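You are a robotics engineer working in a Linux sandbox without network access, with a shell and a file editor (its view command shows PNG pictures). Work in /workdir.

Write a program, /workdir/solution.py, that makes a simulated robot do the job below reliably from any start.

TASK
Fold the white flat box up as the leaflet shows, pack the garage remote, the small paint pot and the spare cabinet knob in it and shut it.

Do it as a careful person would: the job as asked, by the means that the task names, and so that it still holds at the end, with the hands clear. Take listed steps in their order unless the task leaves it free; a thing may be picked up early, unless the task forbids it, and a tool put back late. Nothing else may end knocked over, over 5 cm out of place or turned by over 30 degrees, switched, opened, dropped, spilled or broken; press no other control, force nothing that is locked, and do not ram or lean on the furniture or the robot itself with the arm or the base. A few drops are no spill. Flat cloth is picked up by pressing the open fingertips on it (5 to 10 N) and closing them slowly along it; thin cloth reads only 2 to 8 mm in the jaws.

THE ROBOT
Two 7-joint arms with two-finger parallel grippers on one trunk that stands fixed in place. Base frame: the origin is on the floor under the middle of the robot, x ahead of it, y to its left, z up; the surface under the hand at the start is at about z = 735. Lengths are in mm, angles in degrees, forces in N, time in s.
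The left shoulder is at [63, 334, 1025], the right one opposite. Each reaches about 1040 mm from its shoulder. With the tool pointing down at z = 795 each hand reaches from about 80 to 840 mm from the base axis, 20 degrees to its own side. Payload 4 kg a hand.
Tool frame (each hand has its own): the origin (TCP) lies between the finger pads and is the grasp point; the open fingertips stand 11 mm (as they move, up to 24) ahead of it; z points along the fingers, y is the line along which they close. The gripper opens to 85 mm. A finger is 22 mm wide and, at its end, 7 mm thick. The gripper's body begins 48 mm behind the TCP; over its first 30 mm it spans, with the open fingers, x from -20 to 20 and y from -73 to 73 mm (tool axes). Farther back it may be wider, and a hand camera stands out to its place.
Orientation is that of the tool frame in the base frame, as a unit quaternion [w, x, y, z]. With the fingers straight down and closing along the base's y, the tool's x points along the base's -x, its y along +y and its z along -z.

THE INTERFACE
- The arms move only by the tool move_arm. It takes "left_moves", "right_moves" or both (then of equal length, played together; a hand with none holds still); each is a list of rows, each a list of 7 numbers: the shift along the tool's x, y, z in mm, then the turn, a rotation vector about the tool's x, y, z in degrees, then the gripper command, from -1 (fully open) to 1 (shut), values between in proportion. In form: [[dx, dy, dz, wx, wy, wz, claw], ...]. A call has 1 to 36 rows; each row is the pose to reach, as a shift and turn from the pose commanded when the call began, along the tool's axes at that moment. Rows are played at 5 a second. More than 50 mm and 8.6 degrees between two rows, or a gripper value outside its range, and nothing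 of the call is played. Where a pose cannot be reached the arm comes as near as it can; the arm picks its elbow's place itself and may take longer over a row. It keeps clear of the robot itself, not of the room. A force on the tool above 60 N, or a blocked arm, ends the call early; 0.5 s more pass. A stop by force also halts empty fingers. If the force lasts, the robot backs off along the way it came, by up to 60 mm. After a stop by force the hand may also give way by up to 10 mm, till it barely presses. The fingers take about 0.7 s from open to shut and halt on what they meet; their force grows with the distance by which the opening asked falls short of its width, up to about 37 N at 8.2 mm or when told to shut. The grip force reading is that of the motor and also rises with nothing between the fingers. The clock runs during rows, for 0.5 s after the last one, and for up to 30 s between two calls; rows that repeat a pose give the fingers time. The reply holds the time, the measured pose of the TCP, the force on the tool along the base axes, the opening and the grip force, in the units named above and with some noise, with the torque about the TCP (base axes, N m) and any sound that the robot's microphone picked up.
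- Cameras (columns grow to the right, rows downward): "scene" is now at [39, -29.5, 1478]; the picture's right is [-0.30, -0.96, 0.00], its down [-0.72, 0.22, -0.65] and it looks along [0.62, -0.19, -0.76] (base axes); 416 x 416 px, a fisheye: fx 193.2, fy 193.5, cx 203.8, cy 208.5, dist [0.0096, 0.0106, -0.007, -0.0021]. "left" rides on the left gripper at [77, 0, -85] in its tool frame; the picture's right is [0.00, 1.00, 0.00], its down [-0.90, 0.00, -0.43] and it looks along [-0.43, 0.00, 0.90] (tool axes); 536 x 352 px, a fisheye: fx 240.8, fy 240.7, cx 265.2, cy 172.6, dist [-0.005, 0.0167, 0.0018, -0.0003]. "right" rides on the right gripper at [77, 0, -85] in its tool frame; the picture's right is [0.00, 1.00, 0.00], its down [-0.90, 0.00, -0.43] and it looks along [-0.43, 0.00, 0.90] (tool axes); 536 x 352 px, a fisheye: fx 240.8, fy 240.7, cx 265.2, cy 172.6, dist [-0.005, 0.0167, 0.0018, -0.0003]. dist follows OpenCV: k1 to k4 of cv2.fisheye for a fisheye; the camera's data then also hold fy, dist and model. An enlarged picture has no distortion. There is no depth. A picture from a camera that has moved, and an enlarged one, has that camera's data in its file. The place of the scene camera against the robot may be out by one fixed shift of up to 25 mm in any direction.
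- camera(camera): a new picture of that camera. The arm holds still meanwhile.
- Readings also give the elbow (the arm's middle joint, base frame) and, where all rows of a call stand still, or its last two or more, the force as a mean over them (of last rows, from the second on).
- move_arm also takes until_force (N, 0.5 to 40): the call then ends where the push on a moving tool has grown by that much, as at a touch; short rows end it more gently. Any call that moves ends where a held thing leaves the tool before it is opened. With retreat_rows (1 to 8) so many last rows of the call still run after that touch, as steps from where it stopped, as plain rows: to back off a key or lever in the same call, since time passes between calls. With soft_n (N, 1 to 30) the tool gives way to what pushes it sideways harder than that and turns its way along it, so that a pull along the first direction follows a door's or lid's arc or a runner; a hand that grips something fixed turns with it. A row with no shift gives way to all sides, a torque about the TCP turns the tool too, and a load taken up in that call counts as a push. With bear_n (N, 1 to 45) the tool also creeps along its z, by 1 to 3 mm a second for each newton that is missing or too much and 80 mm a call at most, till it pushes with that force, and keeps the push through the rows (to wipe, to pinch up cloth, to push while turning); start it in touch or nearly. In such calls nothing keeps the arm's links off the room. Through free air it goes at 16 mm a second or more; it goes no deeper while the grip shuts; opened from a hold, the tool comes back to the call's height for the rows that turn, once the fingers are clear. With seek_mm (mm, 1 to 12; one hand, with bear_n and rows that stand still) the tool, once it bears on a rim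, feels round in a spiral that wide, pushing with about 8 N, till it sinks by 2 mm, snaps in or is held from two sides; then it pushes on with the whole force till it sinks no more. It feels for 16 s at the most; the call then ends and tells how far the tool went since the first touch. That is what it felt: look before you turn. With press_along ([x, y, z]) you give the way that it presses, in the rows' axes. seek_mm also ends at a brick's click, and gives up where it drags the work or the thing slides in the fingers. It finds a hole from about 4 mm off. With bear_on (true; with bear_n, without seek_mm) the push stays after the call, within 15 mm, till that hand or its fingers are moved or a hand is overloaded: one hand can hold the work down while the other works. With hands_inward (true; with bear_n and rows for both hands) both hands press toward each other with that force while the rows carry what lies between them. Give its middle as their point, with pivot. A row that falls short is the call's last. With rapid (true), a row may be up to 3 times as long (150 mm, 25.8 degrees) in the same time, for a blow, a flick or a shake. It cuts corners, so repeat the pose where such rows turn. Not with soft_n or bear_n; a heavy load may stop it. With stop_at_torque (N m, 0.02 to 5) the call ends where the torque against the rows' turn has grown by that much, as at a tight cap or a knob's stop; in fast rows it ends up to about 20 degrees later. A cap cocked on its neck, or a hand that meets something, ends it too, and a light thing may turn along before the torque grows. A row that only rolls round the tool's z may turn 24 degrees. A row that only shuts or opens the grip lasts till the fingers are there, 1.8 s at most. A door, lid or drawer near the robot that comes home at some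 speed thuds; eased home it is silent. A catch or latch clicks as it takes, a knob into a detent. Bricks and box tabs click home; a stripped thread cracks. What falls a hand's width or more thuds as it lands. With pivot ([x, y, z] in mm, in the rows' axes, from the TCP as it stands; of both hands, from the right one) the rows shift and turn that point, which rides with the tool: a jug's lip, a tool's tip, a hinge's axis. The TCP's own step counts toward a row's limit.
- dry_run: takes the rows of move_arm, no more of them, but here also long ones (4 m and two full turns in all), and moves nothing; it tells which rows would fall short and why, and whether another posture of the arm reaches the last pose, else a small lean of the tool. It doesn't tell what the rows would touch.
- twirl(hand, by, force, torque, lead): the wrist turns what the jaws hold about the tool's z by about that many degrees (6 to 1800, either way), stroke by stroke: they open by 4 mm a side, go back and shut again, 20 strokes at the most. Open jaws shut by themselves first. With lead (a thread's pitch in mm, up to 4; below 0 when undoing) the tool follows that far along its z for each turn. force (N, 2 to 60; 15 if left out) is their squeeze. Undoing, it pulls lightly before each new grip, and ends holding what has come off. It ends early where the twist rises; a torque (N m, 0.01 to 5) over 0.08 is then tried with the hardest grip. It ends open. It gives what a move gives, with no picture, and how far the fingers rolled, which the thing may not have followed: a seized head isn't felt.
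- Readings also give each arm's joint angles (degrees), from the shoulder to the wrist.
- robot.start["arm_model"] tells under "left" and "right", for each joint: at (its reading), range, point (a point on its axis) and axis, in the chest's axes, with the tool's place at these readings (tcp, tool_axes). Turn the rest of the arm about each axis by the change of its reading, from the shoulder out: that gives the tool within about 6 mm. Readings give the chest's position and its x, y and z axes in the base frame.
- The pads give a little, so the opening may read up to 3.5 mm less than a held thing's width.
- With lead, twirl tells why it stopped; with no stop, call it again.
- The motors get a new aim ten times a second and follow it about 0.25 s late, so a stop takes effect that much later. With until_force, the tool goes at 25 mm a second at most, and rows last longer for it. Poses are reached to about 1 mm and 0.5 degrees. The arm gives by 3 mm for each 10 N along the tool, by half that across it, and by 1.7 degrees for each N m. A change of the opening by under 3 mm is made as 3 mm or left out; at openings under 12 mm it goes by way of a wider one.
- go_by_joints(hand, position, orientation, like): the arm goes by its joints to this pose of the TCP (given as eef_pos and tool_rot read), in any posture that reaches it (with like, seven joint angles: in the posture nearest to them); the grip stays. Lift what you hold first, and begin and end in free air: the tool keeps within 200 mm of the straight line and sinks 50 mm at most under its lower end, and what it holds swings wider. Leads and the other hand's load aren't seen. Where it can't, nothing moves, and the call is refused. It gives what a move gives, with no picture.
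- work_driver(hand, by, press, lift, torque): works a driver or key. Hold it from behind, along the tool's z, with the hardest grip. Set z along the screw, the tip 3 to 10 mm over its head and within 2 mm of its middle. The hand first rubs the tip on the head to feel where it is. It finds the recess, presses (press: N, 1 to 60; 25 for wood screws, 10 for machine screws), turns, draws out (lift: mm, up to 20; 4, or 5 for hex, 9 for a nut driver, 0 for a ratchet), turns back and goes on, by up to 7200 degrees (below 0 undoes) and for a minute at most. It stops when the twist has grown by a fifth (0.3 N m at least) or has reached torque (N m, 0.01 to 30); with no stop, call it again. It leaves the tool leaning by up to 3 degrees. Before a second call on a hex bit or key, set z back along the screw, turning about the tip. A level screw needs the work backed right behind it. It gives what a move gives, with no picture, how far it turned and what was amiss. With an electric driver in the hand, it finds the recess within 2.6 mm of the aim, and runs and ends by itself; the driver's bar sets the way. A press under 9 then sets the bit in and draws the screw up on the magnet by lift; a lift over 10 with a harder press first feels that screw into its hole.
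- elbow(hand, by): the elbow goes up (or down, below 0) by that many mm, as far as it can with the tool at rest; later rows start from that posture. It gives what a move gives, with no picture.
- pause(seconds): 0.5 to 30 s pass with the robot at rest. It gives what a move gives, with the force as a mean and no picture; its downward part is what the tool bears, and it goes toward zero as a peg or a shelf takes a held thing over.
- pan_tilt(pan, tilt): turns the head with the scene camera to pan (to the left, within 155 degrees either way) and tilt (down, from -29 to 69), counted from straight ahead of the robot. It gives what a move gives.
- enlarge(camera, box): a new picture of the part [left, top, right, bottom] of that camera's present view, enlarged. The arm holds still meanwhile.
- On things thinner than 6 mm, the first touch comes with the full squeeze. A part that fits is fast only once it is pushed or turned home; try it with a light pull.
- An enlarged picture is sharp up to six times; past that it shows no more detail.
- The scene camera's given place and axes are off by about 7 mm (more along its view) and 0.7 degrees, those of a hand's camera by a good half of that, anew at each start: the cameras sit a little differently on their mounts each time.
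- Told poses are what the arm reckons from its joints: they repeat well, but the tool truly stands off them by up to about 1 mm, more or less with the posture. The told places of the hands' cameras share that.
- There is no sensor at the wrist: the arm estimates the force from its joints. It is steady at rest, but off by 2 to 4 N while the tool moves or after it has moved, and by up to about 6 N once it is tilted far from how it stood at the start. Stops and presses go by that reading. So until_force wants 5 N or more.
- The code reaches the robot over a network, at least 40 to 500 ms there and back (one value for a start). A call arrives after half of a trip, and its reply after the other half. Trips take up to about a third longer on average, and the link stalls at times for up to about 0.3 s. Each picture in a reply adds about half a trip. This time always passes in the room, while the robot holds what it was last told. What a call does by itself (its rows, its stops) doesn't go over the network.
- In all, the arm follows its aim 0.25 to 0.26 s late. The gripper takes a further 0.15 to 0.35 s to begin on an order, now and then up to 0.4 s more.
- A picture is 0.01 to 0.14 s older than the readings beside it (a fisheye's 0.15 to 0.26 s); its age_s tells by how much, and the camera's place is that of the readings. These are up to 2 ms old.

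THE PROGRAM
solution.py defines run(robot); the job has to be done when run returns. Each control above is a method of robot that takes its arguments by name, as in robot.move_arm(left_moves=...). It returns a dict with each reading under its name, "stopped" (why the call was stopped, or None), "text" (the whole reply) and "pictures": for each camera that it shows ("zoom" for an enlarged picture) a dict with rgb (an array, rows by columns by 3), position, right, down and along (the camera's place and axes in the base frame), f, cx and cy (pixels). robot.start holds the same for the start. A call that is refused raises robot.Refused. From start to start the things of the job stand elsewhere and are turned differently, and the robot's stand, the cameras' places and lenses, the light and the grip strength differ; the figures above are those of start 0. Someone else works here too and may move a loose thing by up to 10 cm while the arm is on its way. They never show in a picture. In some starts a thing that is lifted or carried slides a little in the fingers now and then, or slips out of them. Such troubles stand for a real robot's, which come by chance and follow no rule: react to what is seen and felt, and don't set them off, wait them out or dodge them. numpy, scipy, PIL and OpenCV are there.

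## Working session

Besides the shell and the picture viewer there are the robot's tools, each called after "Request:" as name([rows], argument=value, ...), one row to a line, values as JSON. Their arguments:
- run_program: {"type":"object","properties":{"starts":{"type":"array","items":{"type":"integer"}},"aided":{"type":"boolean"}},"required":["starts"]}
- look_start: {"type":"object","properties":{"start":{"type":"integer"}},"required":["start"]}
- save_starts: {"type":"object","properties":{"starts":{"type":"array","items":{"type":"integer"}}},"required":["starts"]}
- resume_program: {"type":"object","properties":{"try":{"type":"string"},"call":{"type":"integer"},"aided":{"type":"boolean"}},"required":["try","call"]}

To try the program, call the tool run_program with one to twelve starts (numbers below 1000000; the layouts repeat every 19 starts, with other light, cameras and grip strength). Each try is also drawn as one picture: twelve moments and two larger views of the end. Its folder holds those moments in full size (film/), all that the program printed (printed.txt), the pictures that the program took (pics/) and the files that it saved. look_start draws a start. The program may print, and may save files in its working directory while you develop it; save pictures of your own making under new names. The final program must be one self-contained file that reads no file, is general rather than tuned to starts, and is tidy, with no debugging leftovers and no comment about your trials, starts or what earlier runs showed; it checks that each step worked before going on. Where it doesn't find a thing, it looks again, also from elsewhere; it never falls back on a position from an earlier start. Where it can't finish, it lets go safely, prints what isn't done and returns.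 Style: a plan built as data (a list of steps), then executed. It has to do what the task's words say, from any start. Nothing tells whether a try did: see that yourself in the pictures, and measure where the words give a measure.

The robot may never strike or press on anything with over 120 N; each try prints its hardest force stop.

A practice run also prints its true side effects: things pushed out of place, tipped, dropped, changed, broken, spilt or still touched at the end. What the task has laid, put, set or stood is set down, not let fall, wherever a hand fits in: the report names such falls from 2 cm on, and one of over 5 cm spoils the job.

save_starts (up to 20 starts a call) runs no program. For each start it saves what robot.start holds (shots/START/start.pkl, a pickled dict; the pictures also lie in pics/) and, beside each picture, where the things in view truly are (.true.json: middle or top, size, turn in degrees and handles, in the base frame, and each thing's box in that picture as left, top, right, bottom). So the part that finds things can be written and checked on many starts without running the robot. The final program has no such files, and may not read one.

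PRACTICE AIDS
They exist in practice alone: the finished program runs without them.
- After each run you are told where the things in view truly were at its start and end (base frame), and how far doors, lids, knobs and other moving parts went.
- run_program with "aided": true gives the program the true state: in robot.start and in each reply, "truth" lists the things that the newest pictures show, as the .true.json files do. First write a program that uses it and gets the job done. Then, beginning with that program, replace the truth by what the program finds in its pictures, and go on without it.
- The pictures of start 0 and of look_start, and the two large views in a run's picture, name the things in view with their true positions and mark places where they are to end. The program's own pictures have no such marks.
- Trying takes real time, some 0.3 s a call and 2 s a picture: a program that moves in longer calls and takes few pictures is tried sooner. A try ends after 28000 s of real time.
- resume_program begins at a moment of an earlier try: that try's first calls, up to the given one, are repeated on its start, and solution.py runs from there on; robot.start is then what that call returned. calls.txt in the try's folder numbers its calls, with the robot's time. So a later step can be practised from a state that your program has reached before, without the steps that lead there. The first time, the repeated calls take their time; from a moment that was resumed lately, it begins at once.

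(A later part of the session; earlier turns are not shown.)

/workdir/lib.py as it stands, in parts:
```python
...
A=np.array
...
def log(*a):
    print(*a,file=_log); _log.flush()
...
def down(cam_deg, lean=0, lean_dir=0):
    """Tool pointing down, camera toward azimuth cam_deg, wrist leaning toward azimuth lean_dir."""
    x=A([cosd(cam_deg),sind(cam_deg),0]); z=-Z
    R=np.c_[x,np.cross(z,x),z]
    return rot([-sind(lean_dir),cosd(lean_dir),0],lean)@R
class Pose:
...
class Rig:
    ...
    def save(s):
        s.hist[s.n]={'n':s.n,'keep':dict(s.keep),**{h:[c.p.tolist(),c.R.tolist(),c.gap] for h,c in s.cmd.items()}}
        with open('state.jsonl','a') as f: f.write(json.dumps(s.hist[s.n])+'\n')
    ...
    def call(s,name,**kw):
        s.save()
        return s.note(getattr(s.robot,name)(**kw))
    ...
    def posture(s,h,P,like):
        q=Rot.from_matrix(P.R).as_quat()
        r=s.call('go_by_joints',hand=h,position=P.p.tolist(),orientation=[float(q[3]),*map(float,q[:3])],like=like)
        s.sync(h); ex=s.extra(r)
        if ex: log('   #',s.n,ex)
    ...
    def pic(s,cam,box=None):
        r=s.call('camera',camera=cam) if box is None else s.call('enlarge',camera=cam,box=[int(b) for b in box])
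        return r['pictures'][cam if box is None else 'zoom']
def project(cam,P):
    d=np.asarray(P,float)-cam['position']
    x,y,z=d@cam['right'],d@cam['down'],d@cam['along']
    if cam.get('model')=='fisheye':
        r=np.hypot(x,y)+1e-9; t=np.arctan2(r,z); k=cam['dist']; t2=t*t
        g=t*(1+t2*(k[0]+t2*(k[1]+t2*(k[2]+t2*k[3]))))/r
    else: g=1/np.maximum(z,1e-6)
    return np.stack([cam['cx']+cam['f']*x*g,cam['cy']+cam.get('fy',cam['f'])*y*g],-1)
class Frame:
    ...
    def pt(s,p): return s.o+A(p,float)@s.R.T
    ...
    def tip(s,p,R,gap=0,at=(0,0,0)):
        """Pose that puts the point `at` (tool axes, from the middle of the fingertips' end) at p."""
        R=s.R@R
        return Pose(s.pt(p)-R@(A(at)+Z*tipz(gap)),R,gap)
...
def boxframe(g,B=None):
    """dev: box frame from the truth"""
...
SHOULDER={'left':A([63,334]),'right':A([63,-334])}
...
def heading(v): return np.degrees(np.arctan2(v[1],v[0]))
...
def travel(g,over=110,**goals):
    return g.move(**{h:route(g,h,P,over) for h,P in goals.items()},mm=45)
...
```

```bash
cd /workdir; for f in e12.py e13.py e14.py e15.py dev.py mk.sh last.sh mont.py arm.py; do echo "#### $f"; cat $f; done; nproc; free -g; python -c "import cv2,scipy,numpy;print(cv2.__version__,scipy.__version__,numpy.__version__)"
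```

```text
#### e12.py
def run(robot):
    g=Rig(robot); g.pic('scene'); B=g.B=boxframe(g); park(g,'left','right')
    hold(g,'right',B,(0,-295),down(270,30,270),40,32,(-3,0))
    fold(g,'left',lambda B:sub(B,-82,-243,0),46.5,160,15,0,35,flip=True,first=-1,gap=40)
    unhold(g,'right'); park(g,'left','right'); B=boxframe(g)
    hold(g,'left',B,(0,-180),down(90,35,90),40,32)
    fold(g,'right',lambda B:sub(B,82,-243,180),46.5,160,15,0,22,flip=True,first=-1,gap=40)
    fold(g,'right',lambda B:sub(B,0,-317.4,90),46,115,0,-26,0,gap=40)
    unhold(g,'left'); see(g,g.B,(0,-100,20),60); status(g,B,'end')
    g.save()
#### e13.py
KS=('back wall','lid','lid flap','left lid wing','right lid wing')
def lid_tip(B,a,b,s,lean,fwd=0,dn=0):
    H,u,n=lid_axes(a,b); R=down(270,lean,270)
    return B.tip(H+s*u-n*(1.4+11*abs(R[:,0]@n))+Y*fwd+n*dn,R,0)
def run(robot):
    g=Rig(robot); g.pic('scene'); B=g.B=boxframe(g); park(g,'right')
    hold(g,'left',B,(0,-30),down(90,25,90),0,25); B=g.B=boxframe(g)
    def P(a,f,gap,r=20):
        H,u,n=lid_axes(a,0); d=u*cosd(f)+n*sind(f); return B.tip(H+172.9*u+r*d,tool(X,-d),gap)
    travel(g,right=P(0,56,40,70)); g.move(right=[P(0,56,40)]+[P(0,56,0)]*4,mm=20); raw(g,'pinched',ks=KS)
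    g.move(right=[P(a,56-a/6,0) for a in range(0,66,5)],mm=15); raw(g,'lifted',ks=KS)
    g.move(right=[P(a,56-a/6,0) for a in range(60,29,-5)]+[P(30,52,40)]*3+[P(30,52,40,70)],mm=20); g.pic('scene'); raw(g,'released',ks=KS)
    a0=ang(g,'back wall')
    travel(g,260,right=lid_tip(B,a0,0,215,55,dn=-25)); g.move(right=[lid_tip(B,a0,0,160,55,dn=-25)])
    w=[lid_tip(B,a,0,np.interp(a,[30,90],[160,150]),np.interp(a,[30,90],[55,35])) for a in range(int(a0)//5*5,91,5)]+[lid_tip(B,90,b,150,35) for b in (5,10,15)]
    g.move(right=w,mm=15); see(g,B,(0,-80,100),60); raw(g,'up',ks=KS); g.call('pause',seconds=10)
    g.move(right=w[::-1][:-2],mm=25); g.pic('scene'); raw(g,'rest',ks=KS)
    unhold(g,'left'); B=g.B=boxframe(g)
    hold(g,'left',B,(0,91),down(90,35,90),0,25,z=51); log('ready to close',g.n)
    g.move(right=w[2:-2],mm=15); raw(g,'up',ks=KS)
    g.move(right=[lid_tip(B,90,10,35,35,2)],mm=15); see(g,B,(0,-30,100),60); raw(g,'low',ks=KS)
    for bs in ((20,30),(40,50),(55,60)):
        g.move(right=[lid_tip(B,90,b,35,35-b/6,3) for b in bs],mm=3); raw(g,f'b{bs[-1]}',ks=KS)
    see(g,B,(0,0,70),45)
    g.move(right=[lid_tip(B,90,62,110,20)],mm=10); raw(g,'slid',ks=KS)
    for b in (68,72,76,80):
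        g.move(right=[lid_tip(B,90,b,110,20,2)],mm=3); raw(g,f'b{b}',ks=KS); log('    L',fmt(g.force('left')@B.R))
    see(g,B,(0,60,70),35); log('tucked',g.n)
    g.save()
#### e14.py
def run(robot):
    g=Rig(robot); g.pic('scene'); B=g.B=boxframe(g)
    g.move(left=[flap_tip(B,60,51,24,4)],mm=10)
    for b,f,r,off in ((62,70,26,-2),(63,90,26,-5),(64,105,26,-8),(65,112,24,-9),(68,112,22,-9),(72,110,20,-9),(76,106,18,-8),(79,100,16,-7)):
        g.move(left=flap_tip(B,b+2,f,r,off),right=lid_tip(B,90,b,35,25,4),mm=2); raw(g,f'b{b} f{f}',ks=KS); log('    L',fmt(g.force('left')@B.R))
    see(g,B,(0,60,70),35); log('tucked',g.n)
    g.move(left=[g.cmd['left'].shifted([0,15,3]),g.cmd['left'].shifted([0,25,50])],mm=10); raw(g,'left away',ks=KS); B=g.B=boxframe(g)
    R=down(90,15,90); P=lambda z:B.tip([0,60,z+lowest(R,0)],R,0)
    g.move(left=P(115),mm=15)
    for z in (75,65,58,53,48):
        g.move(left=P(z),right=lid_tip(B,90,np.interp(z,[56,85],[90,79]),35,25,4),mm=3); raw(g,f'z{z}',ks=KS); log('    L',fmt(g.force('left')@B.R))
    g.move(right=g.cmd['right'].shifted([0,-10,100]),mm=8); park(g,'right'); g.move(left=P(120),mm=4); park(g,'left'); g.pic('scene'); raw(g,'free',ks=KS)
    g.call('pause',seconds=20); see(g,B,(0,0,40),45); raw(g,'later',ks=KS)
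    g.save()
#### e15.py
def run(robot):
    g=Rig(robot); 
    g.call('pan_tilt',pan=8,tilt=58)
    ready(g); g.pic('scene'); B=g.B=boxframe(g)
    drag(g,B,Frame(440,70,0)); see(g,B); status(g,B,'after drag')
    tray(g); park(g,'left','right'); B=boxframe(g)
    hold(g,'left',B,(0,88),down(0),0,30,z=55.8); unhold(g,'left'); park(g,'left'); see(g,B); status(g,B,'seated')
    g.save()
#### dev.py
import os
_c=os.getcwd(); os.chdir('/tmp')
exec(open('/workdir/lib.py').read())
os.chdir(_c)
from PIL import Image
def loadpic(f):
    c=json.load(open(f[:-4]+'.json'))
    for k in ('position','right','down','along','dist'):
        if k in c: c[k]=A(c[k])
    c['rgb']=A(Image.open(f).convert('RGB')); return c
def rectify(c,B,x0,x1,y0,y1,z,s):
    yy,xx=np.meshgrid(np.arange(y0,y1,1/s),np.arange(x0,x1,1/s))
    uv=project(c,B.pt(np.stack([xx,yy,0*xx+z],-1))).astype(np.float32)
    return cv2.remap(c['rgb'],uv[...,0],uv[...,1],cv2.INTER_CUBIC)
#### mk.sh
#!/bin/bash
cd /workdir
cat lib.py $1 > solution.py
if [ -n "$2" ]; then python3 - $2 $3 <<'P'
import sys,json,glob
d=glob.glob(f'runs/{sys.argv[1]}*')[0]
st=[json.loads(l) for l in open(d+'/state.jsonl')]
st=[s for s in st if s['n']==int(sys.argv[2])][-1]
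open('solution.py','a').write(f'\nRESUME={st!r}\n')
P
fi
#### last.sh
#!/bin/bash
ls -d /workdir/runs/* | sort -V | tail -${1:-1} | head -1
#### mont.py
import sys,glob
from PIL import Image,ImageDraw
# usage: mont.py cols scale files...
n=int(sys.argv[1]);sc=float(sys.argv[2]);fs=sys.argv[3:]
ims=[Image.open(f).convert('RGB') for f in fs]
w=int(max(i.width for i in ims)*sc);h=int(max(i.height for i in ims)*sc)
M=Image.new('RGB',(w*n,h*((len(ims)+n-1)//n)))
for i,(f,im) in enumerate(zip(fs,ims)):
    im=im.resize((int(im.width*sc),int(im.height*sc)),Image.LANCZOS)
    d=ImageDraw.Draw(im);d.rectangle([0,0,70,12],fill='black');d.text((2,0),f.split('/')[-1][:-4],fill='yellow')
    M.paste(im,(w*(i%n),h*(i//n)))
M.save('/workdir/v/a.png')
#### arm.py
from dev import *
AM=pickle.load(open('/workdir/shots/0/start.pkl','rb'))['arm_model']
def fk(h,q):
    m=AM[h]; R=np.eye(3); t=np.zeros(3); pts=[];axs=[]
    for i in range(7):
        p=R@A(m['point'][i])+t; a=R@unit(m['axis'][i]); pts.append(p); axs.append(a)
        Q=rot(a,q[i]-m['at'][i]) if abs(q[i]-m['at'][i])>1e-9 else np.eye(3)
        R=Q@R; t=Q@(t-p)+p
    o=A([0,0,1024.9])
    return R@A(m['tcp'])+t+o,R@A(m['tool_axes']).T,A(pts)+o,A(axs)
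def ik(h,P,q0):
    q=A(q0,float)
    for it in range(60):
        p,R,pts,ax=fk(h,q)
        e=np.r_[P.p-p,200*Rot.from_matrix(P.R@R.T).as_rotvec()]
        if np.abs(e).max()<0.2: break
        J=np.r_[np.cross(ax,p-pts).T,200*ax.T]
        d=np.degrees(J.T@np.linalg.solve(J@J.T+100*np.eye(6),e))
        q+=d*min(1,10/np.abs(d).max())
    return q,pts
if __name__=='__main__':
    d=pickle.load(open('shots/5/start.pkl','rb'))
    for h in ('left','right'): print(fk(h,d[h+'_joint angles'])[0],d[h+'_eef_pos'])
    for s in range(19):
        d=pickle.load(open(f'shots/{s}/start.pkl','rb')); print(s,d['left_joint angles'],d['right_joint angles'])
2
               total        used        free      shared  buff/cache   available
Mem:               3           0           3           0           0           3
Swap:              0           0           0
4.12.0 1.16.1 2.3.5
```

```bash
cd /workdir; ls runs; ls shots/0 shots/0/pics; python - <<'E'
import pickle,json
s=pickle.load(open('shots/0/start.pkl','rb'))
print([k for k in s])
for k,v in s['pictures'].items(): print(k,{a:(b if a!='rgb' else b.shape) for a,b in v.items()})
import glob
f=glob.glob('shots/0/pics/*scene*.true.json')[0]
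t=json.load(open(f))
t=t if isinstance(t,list) else t.get('things',t)
for x in t: 
    if 'flat box ' not in x['name'] or 'lid flap' in x['name']: print(x)
E
```

```text
002_start4
003_start0
004_start0
005_start0
006_start0
007_start0
008_start0
009_start0
010_start0
011_start0
012_start0
013_start0
014_start0
015_start0
016_start0
017_start0
018_start0
019_start0
020_start0
021_start0
022_start0
023_start0
024_start0
025_start0
026_start0
027_start0
028_start0
029_start0
030_start0
031_start0
032_start12
032_start13
032_start14
032_start16
032_start8
shots/0:
pics
start.pkl

shots/0/pics:
000_left.json
000_left.png
000_left.true.json
000_right.json
000_right.png
000_right.true.json
000_scene.json
000_scene.png
000_scene.true.json
['stopped', 'text', 't', 'left_eef_pos', 'left_tool_rot', 'left_contact_force', 'left_wrist_torque', 'left_finger_gap', 'left_grip_force', 'left_joint angles', 'left_elbow', 'right_eef_pos', 'right_tool_rot', 'right_contact_force', 'right_wrist_torque', 'right_finger_gap', 'right_grip_force', 'right_joint angles', 'right_elbow', 'chest position', 'chest axes', 'head pan, tilt', 'pictures', 'arm_model']
scene {'position': array([  39. ,  -29.5, 1478. ]), 'right': array([-0.2962, -0.9551,  0.    ]), 'down': array([-0.7228,  0.2241, -0.6538]), 'along': array([ 0.6244, -0.1936, -0.7567]), 'f': 193.2, 'cx': 203.8, 'cy': 208.5, 'fy': 193.5, 'dist': array([ 0.0096,  0.0106, -0.007 , -0.0021]), 'model': 'fisheye', 'age_s': 0.22, 'rgb': (416, 416, 3)}
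right {'position': array([ 298.1,  -36. , 1153.2]), 'right': array([-4.0e-04,  1.0e+00,  1.1e-03]), 'down': array([ 9.028e-01, -1.000e-04,  4.301e-01]), 'along': array([ 0.4301,  0.0011, -0.9028]), 'f': 240.8, 'cx': 265.2, 'cy': 172.6, 'fy': 240.7, 'dist': array([-0.005 ,  0.0167,  0.0018, -0.0003]), 'model': 'fisheye', 'age_s': 0.213, 'rgb': (352, 536, 3)}
left {'position': array([ 404.5,  415.2, 1082.5]), 'right': array([-3.e-04,  1.e+00,  1.e-03]), 'down': array([ 9.025e-01, -2.000e-04,  4.306e-01]), 'along': array([ 0.4306,  0.001 , -0.9025]), 'f': 240.8, 'cx': 265.2, 'cy': 172.6, 'fy': 240.7, 'dist': array([-0.005 ,  0.0167,  0.0018, -0.0003]), 'model': 'fisheye', 'age_s': 0.162, 'rgb': (352, 536, 3)}
{'name': 'white flat box', 'centre': [483.0, 128.0, 736.0], 'size': [173.0, 183.0, 3.0], 'yaw': -179.0, 'tilt': 0, 'foot_top_z': [735.0, 738.0], 'box': [117, 228, 163, 275]}
{'name': 'garage remote', 'centre': [586.0, 393.0, 743.0], 'size': [42.0, 70.0, 17.0], 'yaw': -97.0, 'tilt': 0, 'foot_top_z': [735.0, 752.0], 'box': [79, 234, 91, 249]}
{'name': 'small paint pot', 'centre': [445.0, -327.0, 748.0], 'size': [48.0, 47.0, 26.0], 'yaw': 23.0, 'tilt': 0, 'foot_top_z': [735.0, 761.0], 'box': [234, 224, 245, 236]}
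{'name': 'spare cabinet knob', 'centre': [460.0, 378.0, 747.0], 'size': [30.0, 30.0, 25.0], 'yaw': -33.0, 'tilt': 0, 'foot_top_z': [735.0, 760.0], 'box': [81, 258, 90, 268]}
{'name': 'white flat box lid flap', 'centre': [487.0, -212.0, 736.0], 'handles': [[487.0, -227.0, 736.0]], 'moves': 'turns', 'axis': [-1.0, -0.01, 0.0], 'pivot': [486.0, -190.0, 736.0], 'now': 0.0, 'shut_open': [90.0, 0.0], 'box': [203, 219, 223, 246]}
```

```bash
cd /workdir; ls runs/032_start8; ls runs/032_start8/pics | head -30; ls runs/032_start8/pics | wc -l; head -c 1500 runs/032_start8/calls.txt; echo; tail -n 3 runs/032_start8/calls.txt | cut -c1-200; cat runs/032_start8/pics/$(ls runs/032_start8/pics | grep zoom.json | head -1); echo; cat runs/032_start8/log.txt | cut -c1-170; du -sh runs; df -h /workdir | tail -1
```

```text
calls.txt
film
film.png
log.txt
pics
printed.txt
solution.py
state.jsonl
000_left.json
000_left.png
000_right.json
000_right.png
000_scene.json
000_scene.png
008_scene.json
008_scene.png
015_scene.json
015_scene.png
016_zoom.json
016_zoom.png
042_zoom.json
042_zoom.png
061_zoom.json
061_zoom.png
120_zoom.json
120_zoom.png
158_zoom.json
158_zoom.png
170_zoom.json
170_zoom.png
22
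1 1.1 s pan_tilt
2 6.2 s move_arm
3 8.1 s move_arm
4 10.1 s go_by_joints
5 12.9 s go_by_joints
6 13.1 s camera
7 16.0 s move_arm
8 17.0 s move_arm
9 18.3 s move_arm
10 21.3 s move_arm
11 23.1 s move_arm
12 23.2 s camera
13 23.4 s enlarge
14 25.3 s move_arm
15 28.9 s move_arm
16 30.2 s move_arm
17 31.4 s move_arm
18 33.3 s move_arm
19 34.2 s move_arm
20 35.0 s move_arm
21 38.1 s move_arm
22 39.3 s move_arm
23 40.5 s move_arm
24 42.1 s move_arm
25 43.1 s move_arm
26 45.6 s move_arm
27 47.7 s move_arm
28 49.3 s move_arm
29 54.8 s move_arm
30 80.4 s pause
31 83.2 s move_arm
32 84.4 s move_arm
33 84.5 s enlarge
34 89.4 s move_arm
35 91.2 s move_arm
36 92.5 s move_arm
37 93.7 s move_arm
38 95.3 s move_arm
39 96.3 s move_arm
40 98.7 s move_arm
41 100.9 s move_arm
42 102.6 s move_arm
43 108.0 s move_arm
44 133.7 s pause
45 137.2 s move_arm
46 139.0 s move_arm
47 139.1 s enlarge
48 140.9 s move_arm
49 142.5 s move_arm
50 143.7 s move_arm
51 145.7 s move_arm
52 147.0 s move_arm
53 148.2 s move_arm
54 149.2 s move_arm
55 150.1 s move_arm
56 155.1 s move_arm
57 158.9 s move_arm
58 160.3 s move_arm
59 162.0 s move_arm
60 168.4 s move_arm
61 169.2 s move_arm
62 177.9 s pause
63 182.1 s move_arm
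64 185.8 s move_arm
65 187.2 s move_arm
66 188.8 s move_arm
67 195.3 s move_arm
68 196.1 s move_arm
69 204.7 s pause
70 209.4 s move_arm
71 210.4 s move_arm
72 211.6 s move_arm
73 215.4 s move_arm
74 216.7 s move_arm
75 217.9 s move_arm
76 218.9 s move_arm
77 219.8 s move_arm
78 221.6 s move_arm
79 
137 381.7 s move_arm
138 383.8 s move_arm
139 383.9 s enlarge
{"position": [29.7, 11.9, 1463.6], "right": [0.1378, -0.9905, 0.0], "down": [-0.84, -0.1168, -0.5298], "along": [0.5247, 0.073, -0.8481], "f": 841.4, "cx": 319.8, "cy": 210.3, "age_s": 0.188}
[10] dragged L:e(-0.6,0.3,3.4) F(-2.2,3.9,6.6) R:e(1.9,1.0,2.6) F(-0.1,2.8,4.4) box(443,79,737) y-180 t0
[13] after drag box(442,78,737) y-180 t0
   hold right F -3.4,1.4,29.7 e 2.9,3.4,16.5
   table z0.8 F 0.7,0.2,5.5
   press x4.8 z-1.7 F -4.1,-1.1,2.8 edge 0.8,-50.5,0.9
   press x9.8 z-1.9 F -11.5,-1.5,4.4 edge 1.0,-50.4,0.5
   caught F -5.5,-2.6,-2.1 e -6.0,0.5,-0.0
[26] caught Rs=9 box(445,78,736) y-180 t0
[27] raised L:e(-5.7,0.5,2.9) F(-10.1,0.1,0.3) Rs=36 box(447,78,736) y180 t0
[28] 70 L:e(-2.7,-0.4,2.1) F(-5.6,-0.4,1.7) Rs=67
[29] over L:e(-5.3,-1.0,5.9) F(-10.7,0.1,15.4) R:e(5.5,3.1,16.6) F(-0.8,1.8,27.9) Rs=143 Rf=-16 Rb=-16 box(448,78,736) y180 t0
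[30] held Rs=147 Rf=-28 Rb=-28
[31] released R:e(6.2,3.2,16.5) F(-0.5,2.0,27.9) Rs=123 Rf=-13 Rb=-13
[33] up Rs=88
   table z1.1 F 1.5,0.1,4.7
   press x4.8 z-1.4 F -7.4,1.0,0.6 edge 1.0,51.8,1.1
   press x9.8 z-1.5 F -12.4,2.1,-0.5 edge 2.5,50.9,1.8
   caught F -9.5,1.8,-2.3 e -3.3,0.3,1.6
[40] caught Ls=12 Rs=87 box(444,78,736) y-180 t0
[41] raised L:e(3.6,0.3,3.3) F(10.2,0.5,1.1) Ls=39 box(444,78,736) y-179 t0
[42] 70 L:e(-0.7,-0.7,1.1) F(4.7,-0.7,-0.3) Ls=70
[43] over L:e(4.2,-1.6,8.5) F(6.9,-1.6,10.0) R:e(3.2,3.2,16.5) F(-3.1,1.6,29.5) Ls=141 Lf=-12 Lb=-12
[44] held Ls=146 Lf=-26 Lb=-26
[45] released R:e(3.2,3.2,16.5) F(-3.3,1.3,29.6) Ls=87 Lf=-12 Lb=-12
[47] up
   # 48 stopped in row 4 (right hand): the held thing left the tool; the commanded pose is now the measured one
sides done 50
   hold right F -0.8,-0.8,14.8 e 2.5,0.8,7.1
[59] pinched gap 3.2 19.0 L:e(-0.2,0.0,1.1) F(0.6,-0.8,0.4) Rs=90 Rf=0 box(444,78,737) y-179 t0
[61]    top L:e(2.7,1.3,1.9) F(3.6,2.4,0.6) Rs=89 Rf=156 box(442,77,737) y-179 t0
[63]    rel Rs=88 Rf=93 box(443,78,737) y-179 t0
[66] pinched gap 3.2 19.0 L:e(0.1,0.1,1.4) F(0.7,0.8,1.0) Lf=0
[68]    top L:e(-3.2,0.2,1.9) F(-7.7,0.9,6.2) Ls=89 Lf=157 box(445,77,736) y-179 t0
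[70]    rel Ls=87 Lf=93 BW=-1 Lid=1 box(444,78,737) y-179 t0
   hold left F -0.3,0.1,15.0 e 1.7,-1.1,7.7
[80] pinched gap 3.2 18.8 R:e(-0.2,-0.5,0.2) F(-1.8,0.4,1.0) Rs=90 Rb=1 Lid=0 box(444,77,737) y-179 t0
[82]    top R:e(6.4,-1.2,0.7) F(8.0,1.5,0.2) Rs=88 Rb=156 FW=-1 BW=0
[84]    rel Rb=93
[87] pinched gap 2.8 18.5 R:e(0.5,0.0,0.5) F(-1.3,0.5,-0.3) Ls=90 Rf=92 Lb=0
[89]    top R:e(-4.2,-0.8,0.9) F(-9.6,-4.6,6.0) Ls=88 Lb=156 FW=0 box(446,78,736) y-179 t0
[91]    rel Lb=93 box(444,78,737) y-179 t0
[94] ears done
   hold right F -1.2,0.6,22.5 e 4.7,2.8,14.4
   table z0.7 F 0.1,-0.1,5.8
   press x2.4 z-1.8 F -3.9,0.1,5.1 edge 0.6,21.6,0.6
   press x4.7 z-1.8 F -7.1,0.5,2.7 edge 0.7,21.7,0.6
   caught F -5.6,3.4,0.5 e -3.0,0.5,1.5
[106] caught FW=3 WT=2 IW=2 box(444,78,736) y-179 t0
[107] raised L:e(-0.4,2.8,1.8) F(-1.8,4.7,2.5) FW=9 WT=8 IW=7 box(444,77,736) y-179 t0
[108] 75 L:e(-0.1,0.2,1.5) F(-1.2,0.2,-0.2) FW=67
[110] 90 L:e(-0.4,0.1,0.6) F(-0.6,1.6,0.4) FW=88 WT=5 IW=5
[112] (91, 42, 10) L:e(0.9,0.0,4.0) F(-0.9,0.4,5.7) Ls=87 FW=91 WT=37 IW=13
[113] (89, 68, 10) L:e(0.9,-2.3,3.8) F(-0.0,-1.5,5.6) FW=90 WT=62 IW=12
[114] (88, 90, 12) L:e(0.6,-2.1,4.3) F(1.2,-1.1,5.4) Ls=89 Rs=89 Lf=92 FW=89 WT=90 IW=11
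[115] opened L:e(-0.5,-0.6,2.3) F(-1.5,-0.9,3.7) Ls=88 Rs=88 Lf=93 Rf=93 FW=85 WT=81 IW=6
[116] (88, 88, 26) gap 46.1 0.4 L:e(-0.2,-0.3,2.9) F(-2.7,1.1,6.1) Ls=91 Rs=90 Lf=96 Rf=94 FW=91 WT=95 IW=14
[117] (88, 88, 46) gap 41.2 1.0 L:e(0.5,-1.0,3.1) F(-0.7,-1.0,5.1) Lf=93 Rf=93 FW=90 WT=98 IW=32
[118] (89, 88, 64) gap 32.8 1.6 L:e(0.4,-0.9,2.7) F(-1.0,-0.6,4.4) Lf=92 Rf=92 IW=48
[119] (90, 80, 84) gap 24.8 5.6 L:e(0.2,-0.9,2.2) F(0.5,-2.7,4.1) Rf=91 IW=60
before pinch 119
[120] pinch gap 20.0 18.0 L:e(0.0,-3.0,0.5) F(0.7,-5.8,-0.8) Ls=90 Lf=90 Rf=90 FW=89 WT=85 IW=80 box(444,78,736) y-179 t0
[121] pinch gap 16.0 18.6 L:e(-0.3,-0.8,0.9) F(0.4,-3.9,1.4) WT=75 IW=95 box(444,79,736) y-179 t0
[122] pinch gap 14.8 16.3 L:e(-0.3,-0.4,0.9) F(0.4,-3.3,1.5) WT=73 IW=99
[123] pinch gap 14.0 14.2 L:e(-0.3,-0.2,0.8) F(1.2,-2.3,1.0) WT=72 IW=101
[124] pinch gap 9.2 16.8 L:e(-0.5,1.7,1.2) F(-0.7,1.5,1.4) Ls=89 Rs=89 FW=90 WT=71 IW=109 box(444,78,736) y-179 t0
[128] front done WT=79 IW=100 box(443,78,737) y-179 t0
   # 132 heard: click, click
   hold left F -0.3,0.1,30.4 e 4.8,-2.0,15.9
[139] seated WT=90 IW=90
156M	runs
/dev/vda        252G  1.6G   80G   2% /
```

```bash
cd /workdir; cat > d1.py <<'E'
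HOME={'left':Pose([380,460,1060],down(0),0),'right':Pose([380,-460,1060],down(0),0)}
def run(robot):
    g=Rig(robot); D={}
    def keep(n,p): D[n]={k:(np.array(v) if k=='rgb' else v) for k,v in p.items()}
    g.call('pan_tilt',pan=5,tilt=56)
    r=travel(g,300,**HOME); log('move pictures',list(r['pictures']))
    for h in HOME: g.posture(h,HOME[h],[0,15,0,100,0,65,0])
    log(g.r['left_joint angles'],g.r['right_joint angles'])
    sc=g.pic('scene'); keep('scene',sc); D['T0']=dict(g.T); B=boxframe(g)
    for n,y in (('zl',330),('zr',-290)):
        u,v=project(sc,[500,y,735]); keep(n,g.pic('scene',[u-90,v-75,u+90,v+75]))
    u,v=project(sc,B.pt([0,-80,0])); keep('zb',g.pic('scene',[u-84,v-63,u+84,v+63]))
    for h,yy,azs in (('left',40,(-90,0,90)),('right',-200,(-90,0,90))):
        for az in azs:
            travel(g,150,**{h:B.tip([0,yy,140],down(az-B.th),0)}); g.call('pause',seconds=.5)
            keep(f'{h}{az}',g.pic(h))
        D['T'+h]=dict(g.T)
        for n in (('garage remote','spare cabinet knob') if h=='left' else ('small paint pot',)):
            c=A(g.T[n]['centre']); rad=heading(c[:2]-SHOULDER[h])
            R=down(rad+180 if False else rad-90,15,rad+180)
            p=A([c[0],c[1],735.])-R[:,2]*170
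            travel(g,200,**{h:Pose(p,R,85)}); g.call('pause',seconds=.5); keep(n,g.pic(h)); D['T'+n]=dict(g.T)
        travel(g,200,**{h:HOME[h]})
    pickle.dump(D,open('data.pkl','wb'))
E
./mk.sh d1.py
```

```text
(no output)
```

Request:
run_program(starts=[1,6,10,11,15,18], aided=true)

```text
start 1: the program ran to its end; ended at 79 s after 40 calls; force stops 0; side effects: none; picture: runs/033_start1/film.png
truly, at the start (base frame, mm): white flat box middle [480.0, 101.0, 736.0], turned 180.0 degrees; garage remote middle [434.0, 436.0, 743.0], turned 62.0 degrees; white flat box inside top [480.0, 100.0, 738.0], turned 180.0 degrees; small paint pot middle [645.0, -282.0, 748.0], turned -21.0 degrees; spare cabinet knob middle [735.0, 321.0, 747.0], turned -79.0 degrees; white flat box left lid wing middle [581.0, -134.0, 736.0], turned to 0.0 degrees (shut 90.0, open 0.0); white flat box lid middle [478.0, -130.0, 736.0], turned to 0.0 degrees (shut 90.0, open 0.0); white flat box inner wall middle [482.0, 279.0, 736.0], turned to -0.0 degrees (shut 90.0, open 0.0); white flat box wall top middle [481.0, 249.0, 736.0], turned to -0.0 degrees (shut 90.0, open 0.0); white flat box back wall middle [479.0, -17.0, 736.0], turned to -0.0 degrees (shut 90.0, open 0.0); white flat box left back ear middle [592.0, -17.0, 736.0], turned to 0.0 degrees (shut 90.0, open 0.0); white flat box front wall middle [481.0, 220.0, 736.0], turned to -0.0 degrees (shut 90.0, open 0.0); white flat box lid flap middle [477.0, -238.0, 736.0], turned to 0.0 degrees (shut 90.0, open 0.0); white flat box left front ear middle [594.0, 218.0, 736.0], turned to -0.0 degrees (shut 90.0, open 0.0); white flat box right lid wing middle [376.0, -133.0, 736.0], turned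 to 0.0 degrees (shut 90.0, open 0.0); leaflet middle [775.0, 23.0, 868.0], turned -107.0 degrees
truly, at the end (base frame, mm): white flat box middle [480.0, 101.0, 736.0], turned 180.0 degrees; garage remote middle [434.0, 436.0, 743.0], turned 62.0 degrees; white flat box inside top [480.0, 100.0, 738.0], turned 180.0 degrees; small paint pot middle [645.0, -282.0, 748.0], turned -21.0 degrees; spare cabinet knob middle [735.0, 321.0, 747.0], turned -79.0 degrees; white flat box inner wall middle [482.0, 279.0, 736.0], turned to -0.0 degrees (shut 90.0, open 0.0); white flat box wall top middle [481.0, 249.0, 736.0], turned to -0.0 degrees (shut 90.0, open 0.0); white flat box right front ear middle [368.0, 220.0, 736.0], turned to -0.0 degrees (shut 90.0, open 0.0); white flat box lid flap middle [477.0, -238.0, 736.0], turned to 0.0 degrees (shut 90.0, open 0.0); white flat box front wall middle [481.0, 220.0, 736.0], turned to -0.0 degrees (shut 90.0, open 0.0)
truly, parts that move: white flat box left lid wing turns from 90 (shut) to 0 (open) degrees: 0 at the start, 0 to 0 on the way, 0 at the end; white flat box lid turns from 90 (shut) to 0 (open) degrees: 0 at the start, 0 to 0 on the way, 0 at the end; white flat box inner wall turns from 90 (shut) to 0 (open) degrees: -0 at the start, -0 to -0 on the way, -0 at the end; white flat box wall top turns from 90 (shut) to 0 (open) degrees: -0 at the start, -0 to -0 on the way, -0 at the end; white flat box back wall turns from 90 (shut) to 0 (open) degrees: -0 at the start, -0 to -0 on the way, -0 at the end; white flat box left back ear turns from 90 (shut) to 0 (open) degrees: 0 at the start, 0 to 0 on the way, 0 at the end; white flat box front wall turns from 90 (shut) to 0 (open) degrees: -0 at the start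, -0 to -0 on the way, -0 at the end; white flat box lid flap turns from 90 (shut) to 0 (open) degrees: 0 at the start, 0 to 0 on the way, 0 at the end

start 6: the program ran to its end; ended at 68 s after 40 calls; force stops 0; side effects: none; picture: runs/033_start6/film.png
truly, at the start (base frame, mm): white flat box middle [519.0, 78.0, 736.0], turned -161.0 degrees; garage remote middle [670.0, 353.0, 743.0], turned 82.0 degrees; white flat box inside top [520.0, 76.0, 738.0], turned -161.0 degrees; small paint pot middle [738.0, -352.0, 748.0], turned 32.0 degrees; spare cabinet knob middle [406.0, 397.0, 747.0], turned 124.0 degrees; white flat box inner wall middle [462.0, 246.0, 736.0], turned to -0.0 degrees (shut 90.0, open 0.0); white flat box wall top middle [472.0, 218.0, 736.0], turned to -0.0 degrees (shut 90.0, open 0.0); white flat box front wall middle [481.0, 190.0, 736.0], turned to -0.0 degrees (shut 90.0, open 0.0); white flat box right back ear middle [450.0, -70.0, 736.0], turned to 0.0 degrees (shut 90.0, open 0.0); white flat box right side middle [412.0, 41.0, 736.0], turned to 0.0 degrees (shut 90.0, open 0.0); white flat box left front ear middle [589.0, 225.0, 736.0], turned to -0.0 degrees (shut 90.0, open 0.0); white flat box right front ear middle [375.0, 153.0, 736.0], turned to -0.0 degrees (shut 90.0, open 0.0); white flat box right lid wing middle [498.0, -178.0, 736.0], turned to 0.0 degrees (shut 90.0, open 0.0); white flat box back wall middle [558.0, -34.0, 736.0], turned to -0.0 degrees (shut 90.0, open 0.0); white flat box left side middle [627.0, 114.0, 736.0], turned to 0.0 degrees (shut 90.0, open 0.0); white flat box lid middle [594.0, -141.0, 736.0], turned to 0.0 degrees (shut 90.0, open 0.0)
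truly, at the end (base frame, mm): white flat box middle [519.0, 78.0, 736.0], turned -161.0 degrees; garage remote middle [670.0, 353.0, 743.0], turned 82.0 degrees; white flat box inside top [520.0, 76.0, 738.0], turned -161.0 degrees; small paint pot middle [738.0, -352.0, 748.0], turned 32.0 degrees; spare cabinet knob middle [406.0, 397.0, 747.0], turned 124.0 degrees; white flat box inner wall middle [462.0, 246.0, 736.0], turned to -0.0 degrees (shut 90.0, open 0.0); white flat box wall top middle [472.0, 218.0, 736.0], turned to -0.0 degrees (shut 90.0, open 0.0); white flat box front wall middle [481.0, 190.0, 736.0], turned to -0.0 degrees (shut 90.0, open 0.0); white flat box right lid wing middle [498.0, -178.0, 736.0], turned to 0.0 degrees (shut 90.0, open 0.0); white flat box right front ear middle [375.0, 153.0, 736.0], turned to -0.0 degrees (shut 90.0, open 0.0)
truly, parts that move: white flat box inner wall turns from 90 (shut) to 0 (open) degrees: -0 at the start, -0 to -0 on the way, -0 at the end; white flat box wall top turns from 90 (shut) to 0 (open) degrees: -0 at the start, -0 to -0 on the way, -0 at the end; white flat box front wall turns from 90 (shut) to 0 (open) degrees: -0 at the start, -0 to -0 on the way, -0 at the end; white flat box right back ear turns from 90 (shut) to 0 (open) degrees: 0 at the start, 0 to 0 on the way, 0 at the end; white flat box right side turns from 90 (shut) to 0 (open) degrees: 0 at the start, 0 to 0 on the way, 0 at the end; white flat box left front ear turns from 90 (shut) to 0 (open) degrees: -0 at the start, -0 to -0 on the way, -0 at the end; white flat box right front ear turns from 90 (shut) to 0 (open) degrees: -0 at the start, -0 to -0 on the way, -0 at the end; white flat box right lid wing turns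 from 90 (shut) to 0 (open) degrees: 0 at the start, 0 to 0 on the way, 0 at the end

start 10: the program ran to its end; ended at 72 s after 40 calls; force stops 0; side effects: none; picture: runs/033_start10/film.png
truly, at the start (base frame, mm): white flat box middle [437.0, 45.0, 736.0], turned 170.0 degrees; garage remote middle [383.0, 394.0, 743.0], turned 15.0 degrees; white flat box inside top [437.0, 43.0, 738.0], turned 170.0 degrees; small paint pot middle [572.0, -260.0, 748.0], turned 11.0 degrees; spare cabinet knob middle [286.0, 189.0, 747.0], turned -82.0 degrees; white flat box inner wall middle [468.0, 219.0, 736.0], turned to -0.0 degrees (shut 90.0, open 0.0); white flat box back wall middle [416.0, -72.0, 736.0], turned to -0.0 degrees (shut 90.0, open 0.0); white flat box right back ear middle [305.0, -51.0, 736.0], turned to 0.0 degrees (shut 90.0, open 0.0); white flat box wall top middle [463.0, 191.0, 736.0], turned to -0.0 degrees (shut 90.0, open 0.0); white flat box right side middle [326.0, 65.0, 736.0], turned to 0.0 degrees (shut 90.0, open 0.0); white flat box lid middle [396.0, -183.0, 736.0], turned to 0.0 degrees (shut 90.0, open 0.0); white flat box right lid wing middle [295.0, -168.0, 736.0], turned to 0.0 degrees (shut 90.0, open 0.0); white flat box front wall middle [458.0, 161.0, 736.0], turned to -0.0 degrees (shut 90.0, open 0.0); white flat box left back ear middle [528.0, -91.0, 736.0], turned to 0.0 degrees (shut 90.0, open 0.0); white flat box left front ear middle [569.0, 140.0, 736.0], turned to -0.0 degrees (shut 90.0, open 0.0); white flat box left side middle [548.0, 25.0, 736.0], turned to 0.0 degrees (shut 90.0, open 0.0)
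truly, at the end (base frame, mm): white flat box middle [437.0, 45.0, 736.0], turned 170.0 degrees; garage remote middle [383.0, 394.0, 743.0], turned 15.0 degrees; white flat box inside top [437.0, 43.0, 738.0], turned 170.0 degrees; small paint pot middle [572.0, -260.0, 748.0], turned 11.0 degrees; spare cabinet knob middle [286.0, 189.0, 747.0], turned -82.0 degrees; white flat box lid flap middle [377.0, -290.0, 736.0], turned to 0.0 degrees (shut 90.0, open 0.0); white flat box inner wall middle [468.0, 219.0, 736.0], turned to -0.0 degrees (shut 90.0, open 0.0); white flat box lid middle [396.0, -183.0, 736.0], turned to 0.0 degrees (shut 90.0, open 0.0); white flat box left lid wing middle [497.0, -205.0, 736.0], turned to 0.0 degrees (shut 90.0, open 0.0); white flat box wall top middle [463.0, 191.0, 736.0], turned to -0.0 degrees (shut 90.0, open 0.0); white flat box right front ear middle [346.0, 180.0, 736.0], turned to -0.0 degrees (shut 90.0, open 0.0); white flat box right lid wing middle [295.0, -168.0, 736.0], turned to 0.0 degrees (shut 90.0, open 0.0); white flat box front wall middle [458.0, 161.0, 736.0], turned to -0.0 degrees (shut 90.0, open 0.0)
truly, parts that move: white flat box inner wall turns from 90 (shut) to 0 (open) degrees: -0 at the start, -0 to -0 on the way, -0 at the end; white flat box back wall turns from 90 (shut) to 0 (open) degrees: -0 at the start, -0 to -0 on the way, -0 at the end; white flat box right back ear turns from 90 (shut) to 0 (open) degrees: 0 at the start, 0 to 0 on the way, 0 at the end; white flat box wall top turns from 90 (shut) to 0 (open) degrees: -0 at the start, -0 to -0 on the way, -0 at the end; white flat box right side turns from 90 (shut) to 0 (open) degrees: 0 at the start, 0 to 0 on the way, 0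 at the end; white flat box lid turns from 90 (shut) to 0 (open) degrees: 0 at the start, 0 to 0 on the way, 0 at the end; white flat box right lid wing turns from 90 (shut) to 0 (open) degrees: 0 at the start, 0 to 0 on the way, 0 at the end; white flat box front wall turns from 90 (shut) to 0 (open) degrees: -0 at the start, -0 to -0 on the way, -0 at the end

start 11: the program ran to its end; ended at 75 s after 40 calls; force stops 0; side effects: none; picture: runs/033_start11/film.png
truly, at the start (base frame, mm): white flat box middle [382.0, 68.0, 736.0], turned -175.0 degrees; garage remote middle [650.0, 413.0, 743.0], turned -136.0 degrees; white flat box inside top [382.0, 67.0, 738.0], turned -175.0 degrees; small paint pot middle [493.0, -424.0, 748.0], turned -170.0 degrees; spare cabinet knob middle [532.0, 368.0, 747.0], turned -172.0 degrees; white flat box left lid wing middle [505.0, -156.0, 736.0], turned to 0.0 degrees (shut 90.0, open 0.0); white flat box left back ear middle [505.0, -38.0, 736.0], turned to 0.0 degrees (shut 90.0, open 0.0); white flat box lid middle [403.0, -162.0, 736.0], turned to 0.0 degrees (shut 90.0, open 0.0); white flat box back wall middle [392.0, -49.0, 736.0], turned to -0.0 degrees (shut 90.0, open 0.0); white flat box left front ear middle [483.0, 196.0, 736.0], turned to -0.0 degrees (shut 90.0, open 0.0); white flat box inner wall middle [366.0, 245.0, 736.0], turned to -0.0 degrees (shut 90.0, open 0.0); white flat box lid flap middle [412.0, -270.0, 736.0], turned to 0.0 degrees (shut 90.0, open 0.0); white flat box wall top middle [368.0, 216.0, 736.0], turned to -0.0 degrees (shut 90.0, open 0.0); white flat box front wall middle [371.0, 186.0, 736.0], turned to -0.0 degrees (shut 90.0, open 0.0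); white flat box left side middle [494.0, 79.0, 736.0], turned to 0.0 degrees (shut 90.0, open 0.0); white flat box right lid wing middle [300.0, -175.0, 736.0], turned to 0.0 degrees (shut 90.0, open 0.0)
truly, at the end (base frame, mm): white flat box middle [382.0, 68.0, 736.0], turned -175.0 degrees; garage remote middle [650.0, 413.0, 743.0], turned -136.0 degrees; white flat box inside top [382.0, 67.0, 738.0], turned -175.0 degrees; small paint pot middle [493.0, -424.0, 748.0], turned -170.0 degrees; spare cabinet knob middle [532.0, 368.0, 747.0], turned -172.0 degrees; white flat box lid flap middle [412.0, -270.0, 736.0], turned to 0.0 degrees (shut 90.0, open 0.0); white flat box inner wall middle [366.0, 245.0, 736.0], turned to -0.0 degrees (shut 90.0, open 0.0); white flat box wall top middle [368.0, 216.0, 736.0], turned to -0.0 degrees (shut 90.0, open 0.0); white flat box front wall middle [371.0, 186.0, 736.0], turned to -0.0 degrees (shut 90.0, open 0.0); white flat box left front ear middle [483.0, 196.0, 736.0], turned to -0.0 degrees (shut 90.0, open 0.0); white flat box right lid wing middle [300.0, -175.0, 736.0], turned to 0.0 degrees (shut 90.0, open 0.0); white flat box lid middle [403.0, -162.0, 736.0], turned to 0.0 degrees (shut 90.0, open 0.0); white flat box right front ear middle [258.0, 175.0, 736.0], turned to -0.0 degrees (shut 90.0, open 0.0)
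truly, parts that move: white flat box left lid wing turns from 90 (shut) to 0 (open) degrees: 0 at the start, 0 to 0 on the way, 0 at the end; white flat box left back ear turns from 90 (shut) to 0 (open) degrees: 0 at the start, 0 to 0 on the way, 0 at the end; white flat box lid turns from 90 (shut) to 0 (open) degrees: 0 at the start, 0 to 0 on the way, 0 at the end; white flat box back wall turns from 90 (shut) to 0 (open) degrees: -0 at the start, -0 to -0 on the way, -0 at the end; white flat box left front ear turns from 90 (shut) to 0 (open) degrees: -0 at the start, -0 to -0 on the way, -0 at the end; white flat box inner wall turns from 90 (shut) to 0 (open) degrees: -0 at the start, -0 to -0 on the way, -0 at the end; white flat box lid flap turns from 90 (shut) to 0 (open) degrees: 0 at the start, 0 to 0 on the way, 0 at the end; white flat box wall top turns from 90 (shut) to 0 (open) degrees: -0 at the start, -0 to -0 on the way, -0 at the end

start 15: the program ran to its end; ended at 75 s after 40 calls; force stops 0; side effects: none; picture: runs/033_start15/film.png
truly, at the start (base frame, mm): white flat box middle [585.0, 58.0, 736.0], turned 164.0 degrees; garage remote middle [617.0, 343.0, 743.0], turned -84.0 degrees; white flat box inside top [585.0, 57.0, 738.0], turned 164.0 degrees; small paint pot middle [762.0, -371.0, 748.0], turned -43.0 degrees; spare cabinet knob middle [479.0, 293.0, 747.0], turned -118.0 degrees; white flat box lid middle [522.0, -164.0, 736.0], turned to 0.0 degrees (shut 90.0, open 0.0); white flat box lid flap middle [492.0, -268.0, 736.0], turned to 0.0 degrees (shut 90.0, open 0.0); white flat box right lid wing middle [422.0, -139.0, 736.0], turned to 0.0 degrees (shut 90.0, open 0.0); white flat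 box left lid wing middle [619.0, -196.0, 736.0], turned to 0.0 degrees (shut 90.0, open 0.0); white flat box back wall middle [553.0, -55.0, 736.0], turned to -0.0 degrees (shut 90.0, open 0.0); white flat box right back ear middle [444.0, -23.0, 736.0], turned to 0.0 degrees (shut 90.0, open 0.0); white flat box left back ear middle [662.0, -86.0, 736.0], turned to 0.0 degrees (shut 90.0, open 0.0); white flat box right front ear middle [509.0, 203.0, 736.0], turned to -0.0 degrees (shut 90.0, open 0.0); white flat box inner wall middle [634.0, 229.0, 736.0], turned to -0.0 degrees (shut 90.0, open 0.0); white flat box wall top middle [626.0, 201.0, 736.0], turned to -0.0 degrees (shut 90.0, open 0.0); white flat box front wall middle [618.0, 172.0, 736.0], turned to -0.0 degrees (shut 90.0, open 0.0)
truly, at the end (base frame, mm): white flat box middle [585.0, 58.0, 736.0], turned 164.0 degrees; garage remote middle [617.0, 343.0, 743.0], turned -84.0 degrees; white flat box inside top [585.0, 57.0, 738.0], turned 164.0 degrees; small paint pot middle [762.0, -371.0, 748.0], turned -43.0 degrees; spare cabinet knob middle [479.0, 293.0, 747.0], turned -118.0 degrees; white flat box lid flap middle [492.0, -268.0, 736.0], turned to 0.0 degrees (shut 90.0, open 0.0); white flat box right front ear middle [509.0, 203.0, 736.0], turned to -0.0 degrees (shut 90.0, open 0.0)
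truly, parts that move: white flat box lid turns from 90 (shut) to 0 (open) degrees: 0 at the start, 0 to 0 on the way, 0 at the end; white flat box lid flap turns from 90 (shut) to 0 (open) degrees: 0 at the start, 0 to 0 on the way, 0 at the end; white flat box right lid wing turns from 90 (shut) to 0 (open) degrees: 0 at the start, 0 to 0 on the way, 0 at the end; white flat box left lid wing turns from 90 (shut) to 0 (open) degrees: 0 at the start, 0 to 0 on the way, 0 at the end; white flat box back wall turns from 90 (shut) to 0 (open) degrees: -0 at the start, -0 to -0 on the way, -0 at the end; white flat box right back ear turns from 90 (shut) to 0 (open) degrees: 0 at the start, 0 to 0 on the way, 0 at the end; white flat box left back ear turns from 90 (shut) to 0 (open) degrees: 0 at the start, 0 to 0 on the way, 0 at the end; white flat box right front ear turns from 90 (shut) to 0 (open) degrees: -0 at the start, -0 to -0 on the way, -0 at the end

start 18: the program ran to its end; ended at 68 s after 40 calls; force stops 0; side effects: none; picture: runs/033_start18/film.png
truly, at the start (base frame, mm): white flat box middle [452.0, 52.0, 736.0], turned 162.0 degrees; garage remote middle [633.0, 207.0, 743.0], turned 167.0 degrees; white flat box inside top [452.0, 51.0, 738.0], turned 162.0 degrees; small paint pot middle [598.0, -380.0, 748.0], turned -122.0 degrees; spare cabinet knob middle [539.0, 378.0, 747.0], turned 25.0 degrees; white flat box left lid wing middle [476.0, -203.0, 736.0], turned to 0.0 degrees (shut 90.0, open 0.0); white flat box left back ear middle [522.0, -95.0, 736.0], turned to 0.0 degrees (shut 90.0, open 0.0); white flat box lid middle [379.0, -167.0, 736.0], turned to 0.0 degrees (shut 90.0, open 0.0); white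 flat box back wall middle [415.0, -60.0, 736.0], turned to -0.0 degrees (shut 90.0, open 0.0); leaflet middle [753.0, -82.0, 868.0], turned -82.0 degrees; white flat box lid flap middle [345.0, -270.0, 736.0], turned to 0.0 degrees (shut 90.0, open 0.0); white flat box left side middle [559.0, 16.0, 736.0], turned to 0.0 degrees (shut 90.0, open 0.0); white flat box inner wall middle [508.0, 221.0, 736.0], turned to -0.0 degrees (shut 90.0, open 0.0); white flat box wall top middle [499.0, 193.0, 736.0], turned to -0.0 degrees (shut 90.0, open 0.0); white flat box right front ear middle [382.0, 199.0, 736.0], turned to -0.0 degrees (shut 90.0, open 0.0); white flat box right lid wing middle [280.0, -138.0, 736.0], turned to 0.0 degrees (shut 90.0, open 0.0)
truly, at the end (base frame, mm): white flat box middle [452.0, 52.0, 736.0], turned 162.0 degrees; garage remote middle [633.0, 207.0, 743.0], turned 167.0 degrees; white flat box inside top [452.0, 51.0, 738.0], turned 162.0 degrees; small paint pot middle [598.0, -380.0, 748.0], turned -122.0 degrees; spare cabinet knob middle [539.0, 378.0, 747.0], turned 25.0 degrees; white flat box lid flap middle [345.0, -270.0, 736.0], turned to 0.0 degrees (shut 90.0, open 0.0); white flat box right front ear middle [382.0, 199.0, 736.0], turned to -0.0 degrees (shut 90.0, open 0.0); white flat box inner wall middle [508.0, 221.0, 736.0], turned to -0.0 degrees (shut 90.0, open 0.0); white flat box left lid wing middle [476.0, -203.0, 736.0], turned to 0.0 degrees (shut 90.0, open 0.0); white flat box wall top middle [499.0, 193.0, 736.0], turned to -0.0 degrees (shut 90.0, open 0.0); white flat box lid middle [379.0, -167.0, 736.0], turned to 0.0 degrees (shut 90.0, open 0.0)
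truly, parts that move: white flat box left lid wing turns from 90 (shut) to 0 (open) degrees: 0 at the start, 0 to 0 on the way, 0 at the end; white flat box left back ear turns from 90 (shut) to 0 (open) degrees: 0 at the start, 0 to 0 on the way, 0 at the end; white flat box lid turns from 90 (shut) to 0 (open) degrees: 0 at the start, 0 to 0 on the way, 0 at the end; white flat box back wall turns from 90 (shut) to 0 (open) degrees: -0 at the start, -0 to -0 on the way, -0 at the end; white flat box lid flap turns from 90 (shut) to 0 (open) degrees: 0 at the start, 0 to 0 on the way, 0 at the end; white flat box left side turns from 90 (shut) to 0 (open) degrees: 0 at the start, 0 to 0 on the way, 0 at the end; white flat box inner wall turns from 90 (shut) to 0 (open) degrees: -0 at the start, -0 to -0 on the way, -0 at the end; white flat box wall top turns from 90 (shut) to 0 (open) degrees: -0 at the start, -0 to -0 on the way, -0 at the end
```

```bash
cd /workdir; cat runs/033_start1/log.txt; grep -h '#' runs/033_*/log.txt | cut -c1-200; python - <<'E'
import pickle,numpy as np
from PIL import Image
D=pickle.load(open('runs/033_start10/data.pkl','rb'))
for k,v in D.items():
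    if 'rgb' in v: print(k,v['rgb'].shape,v['f'],v['age_s']); Image.fromarray(v['rgb']).save(f'v/d_{k.replace(" ","_")}.png')
E
python mont.py 3 0.62 v/d_scene.png v/d_zl.png v/d_zr.png v/d_zb.png v/d_left-90.png v/d_left0.png v/d_left90.png v/d_right0.png v/d_garage_remote.png v/d_small_paint_pot.png v/d_spare_cabinet_knob.png
```

```text
move pictures []
[-25.9, 5.5, -4.0, 98.2, 0.4, 76.3, 21.8] [-18.2, 5.1, 4.8, 98.5, -0.6, 76.2, 23.1]
   # 23 left hand out of reach, approached as far as the arm can: row 10 (row 10: joint 4 at its end (1 is at the shoulder); short by 23.0 mm and 0.0 degrees)
scene (416, 416, 3) 193.2 0.24
zl (416, 416, 3) 345.7 0.234
zr (416, 416, 3) 318.9 0.228
zb (416, 416, 3) 415.4 0.233
left-90 (352, 536, 3) 240.8 0.242
left0 (352, 536, 3) 240.8 0.239
left90 (352, 536, 3) 240.8 0.239
garage remote (352, 536, 3) 240.8 0.216
spare cabinet knob (352, 536, 3) 240.8 0.227
right-90 (352, 536, 3) 240.8 0.227
right0 (352, 536, 3) 240.8 0.217
right90 (352, 536, 3) 240.8 0.247
small paint pot (352, 536, 3) 240.8 0.247
```

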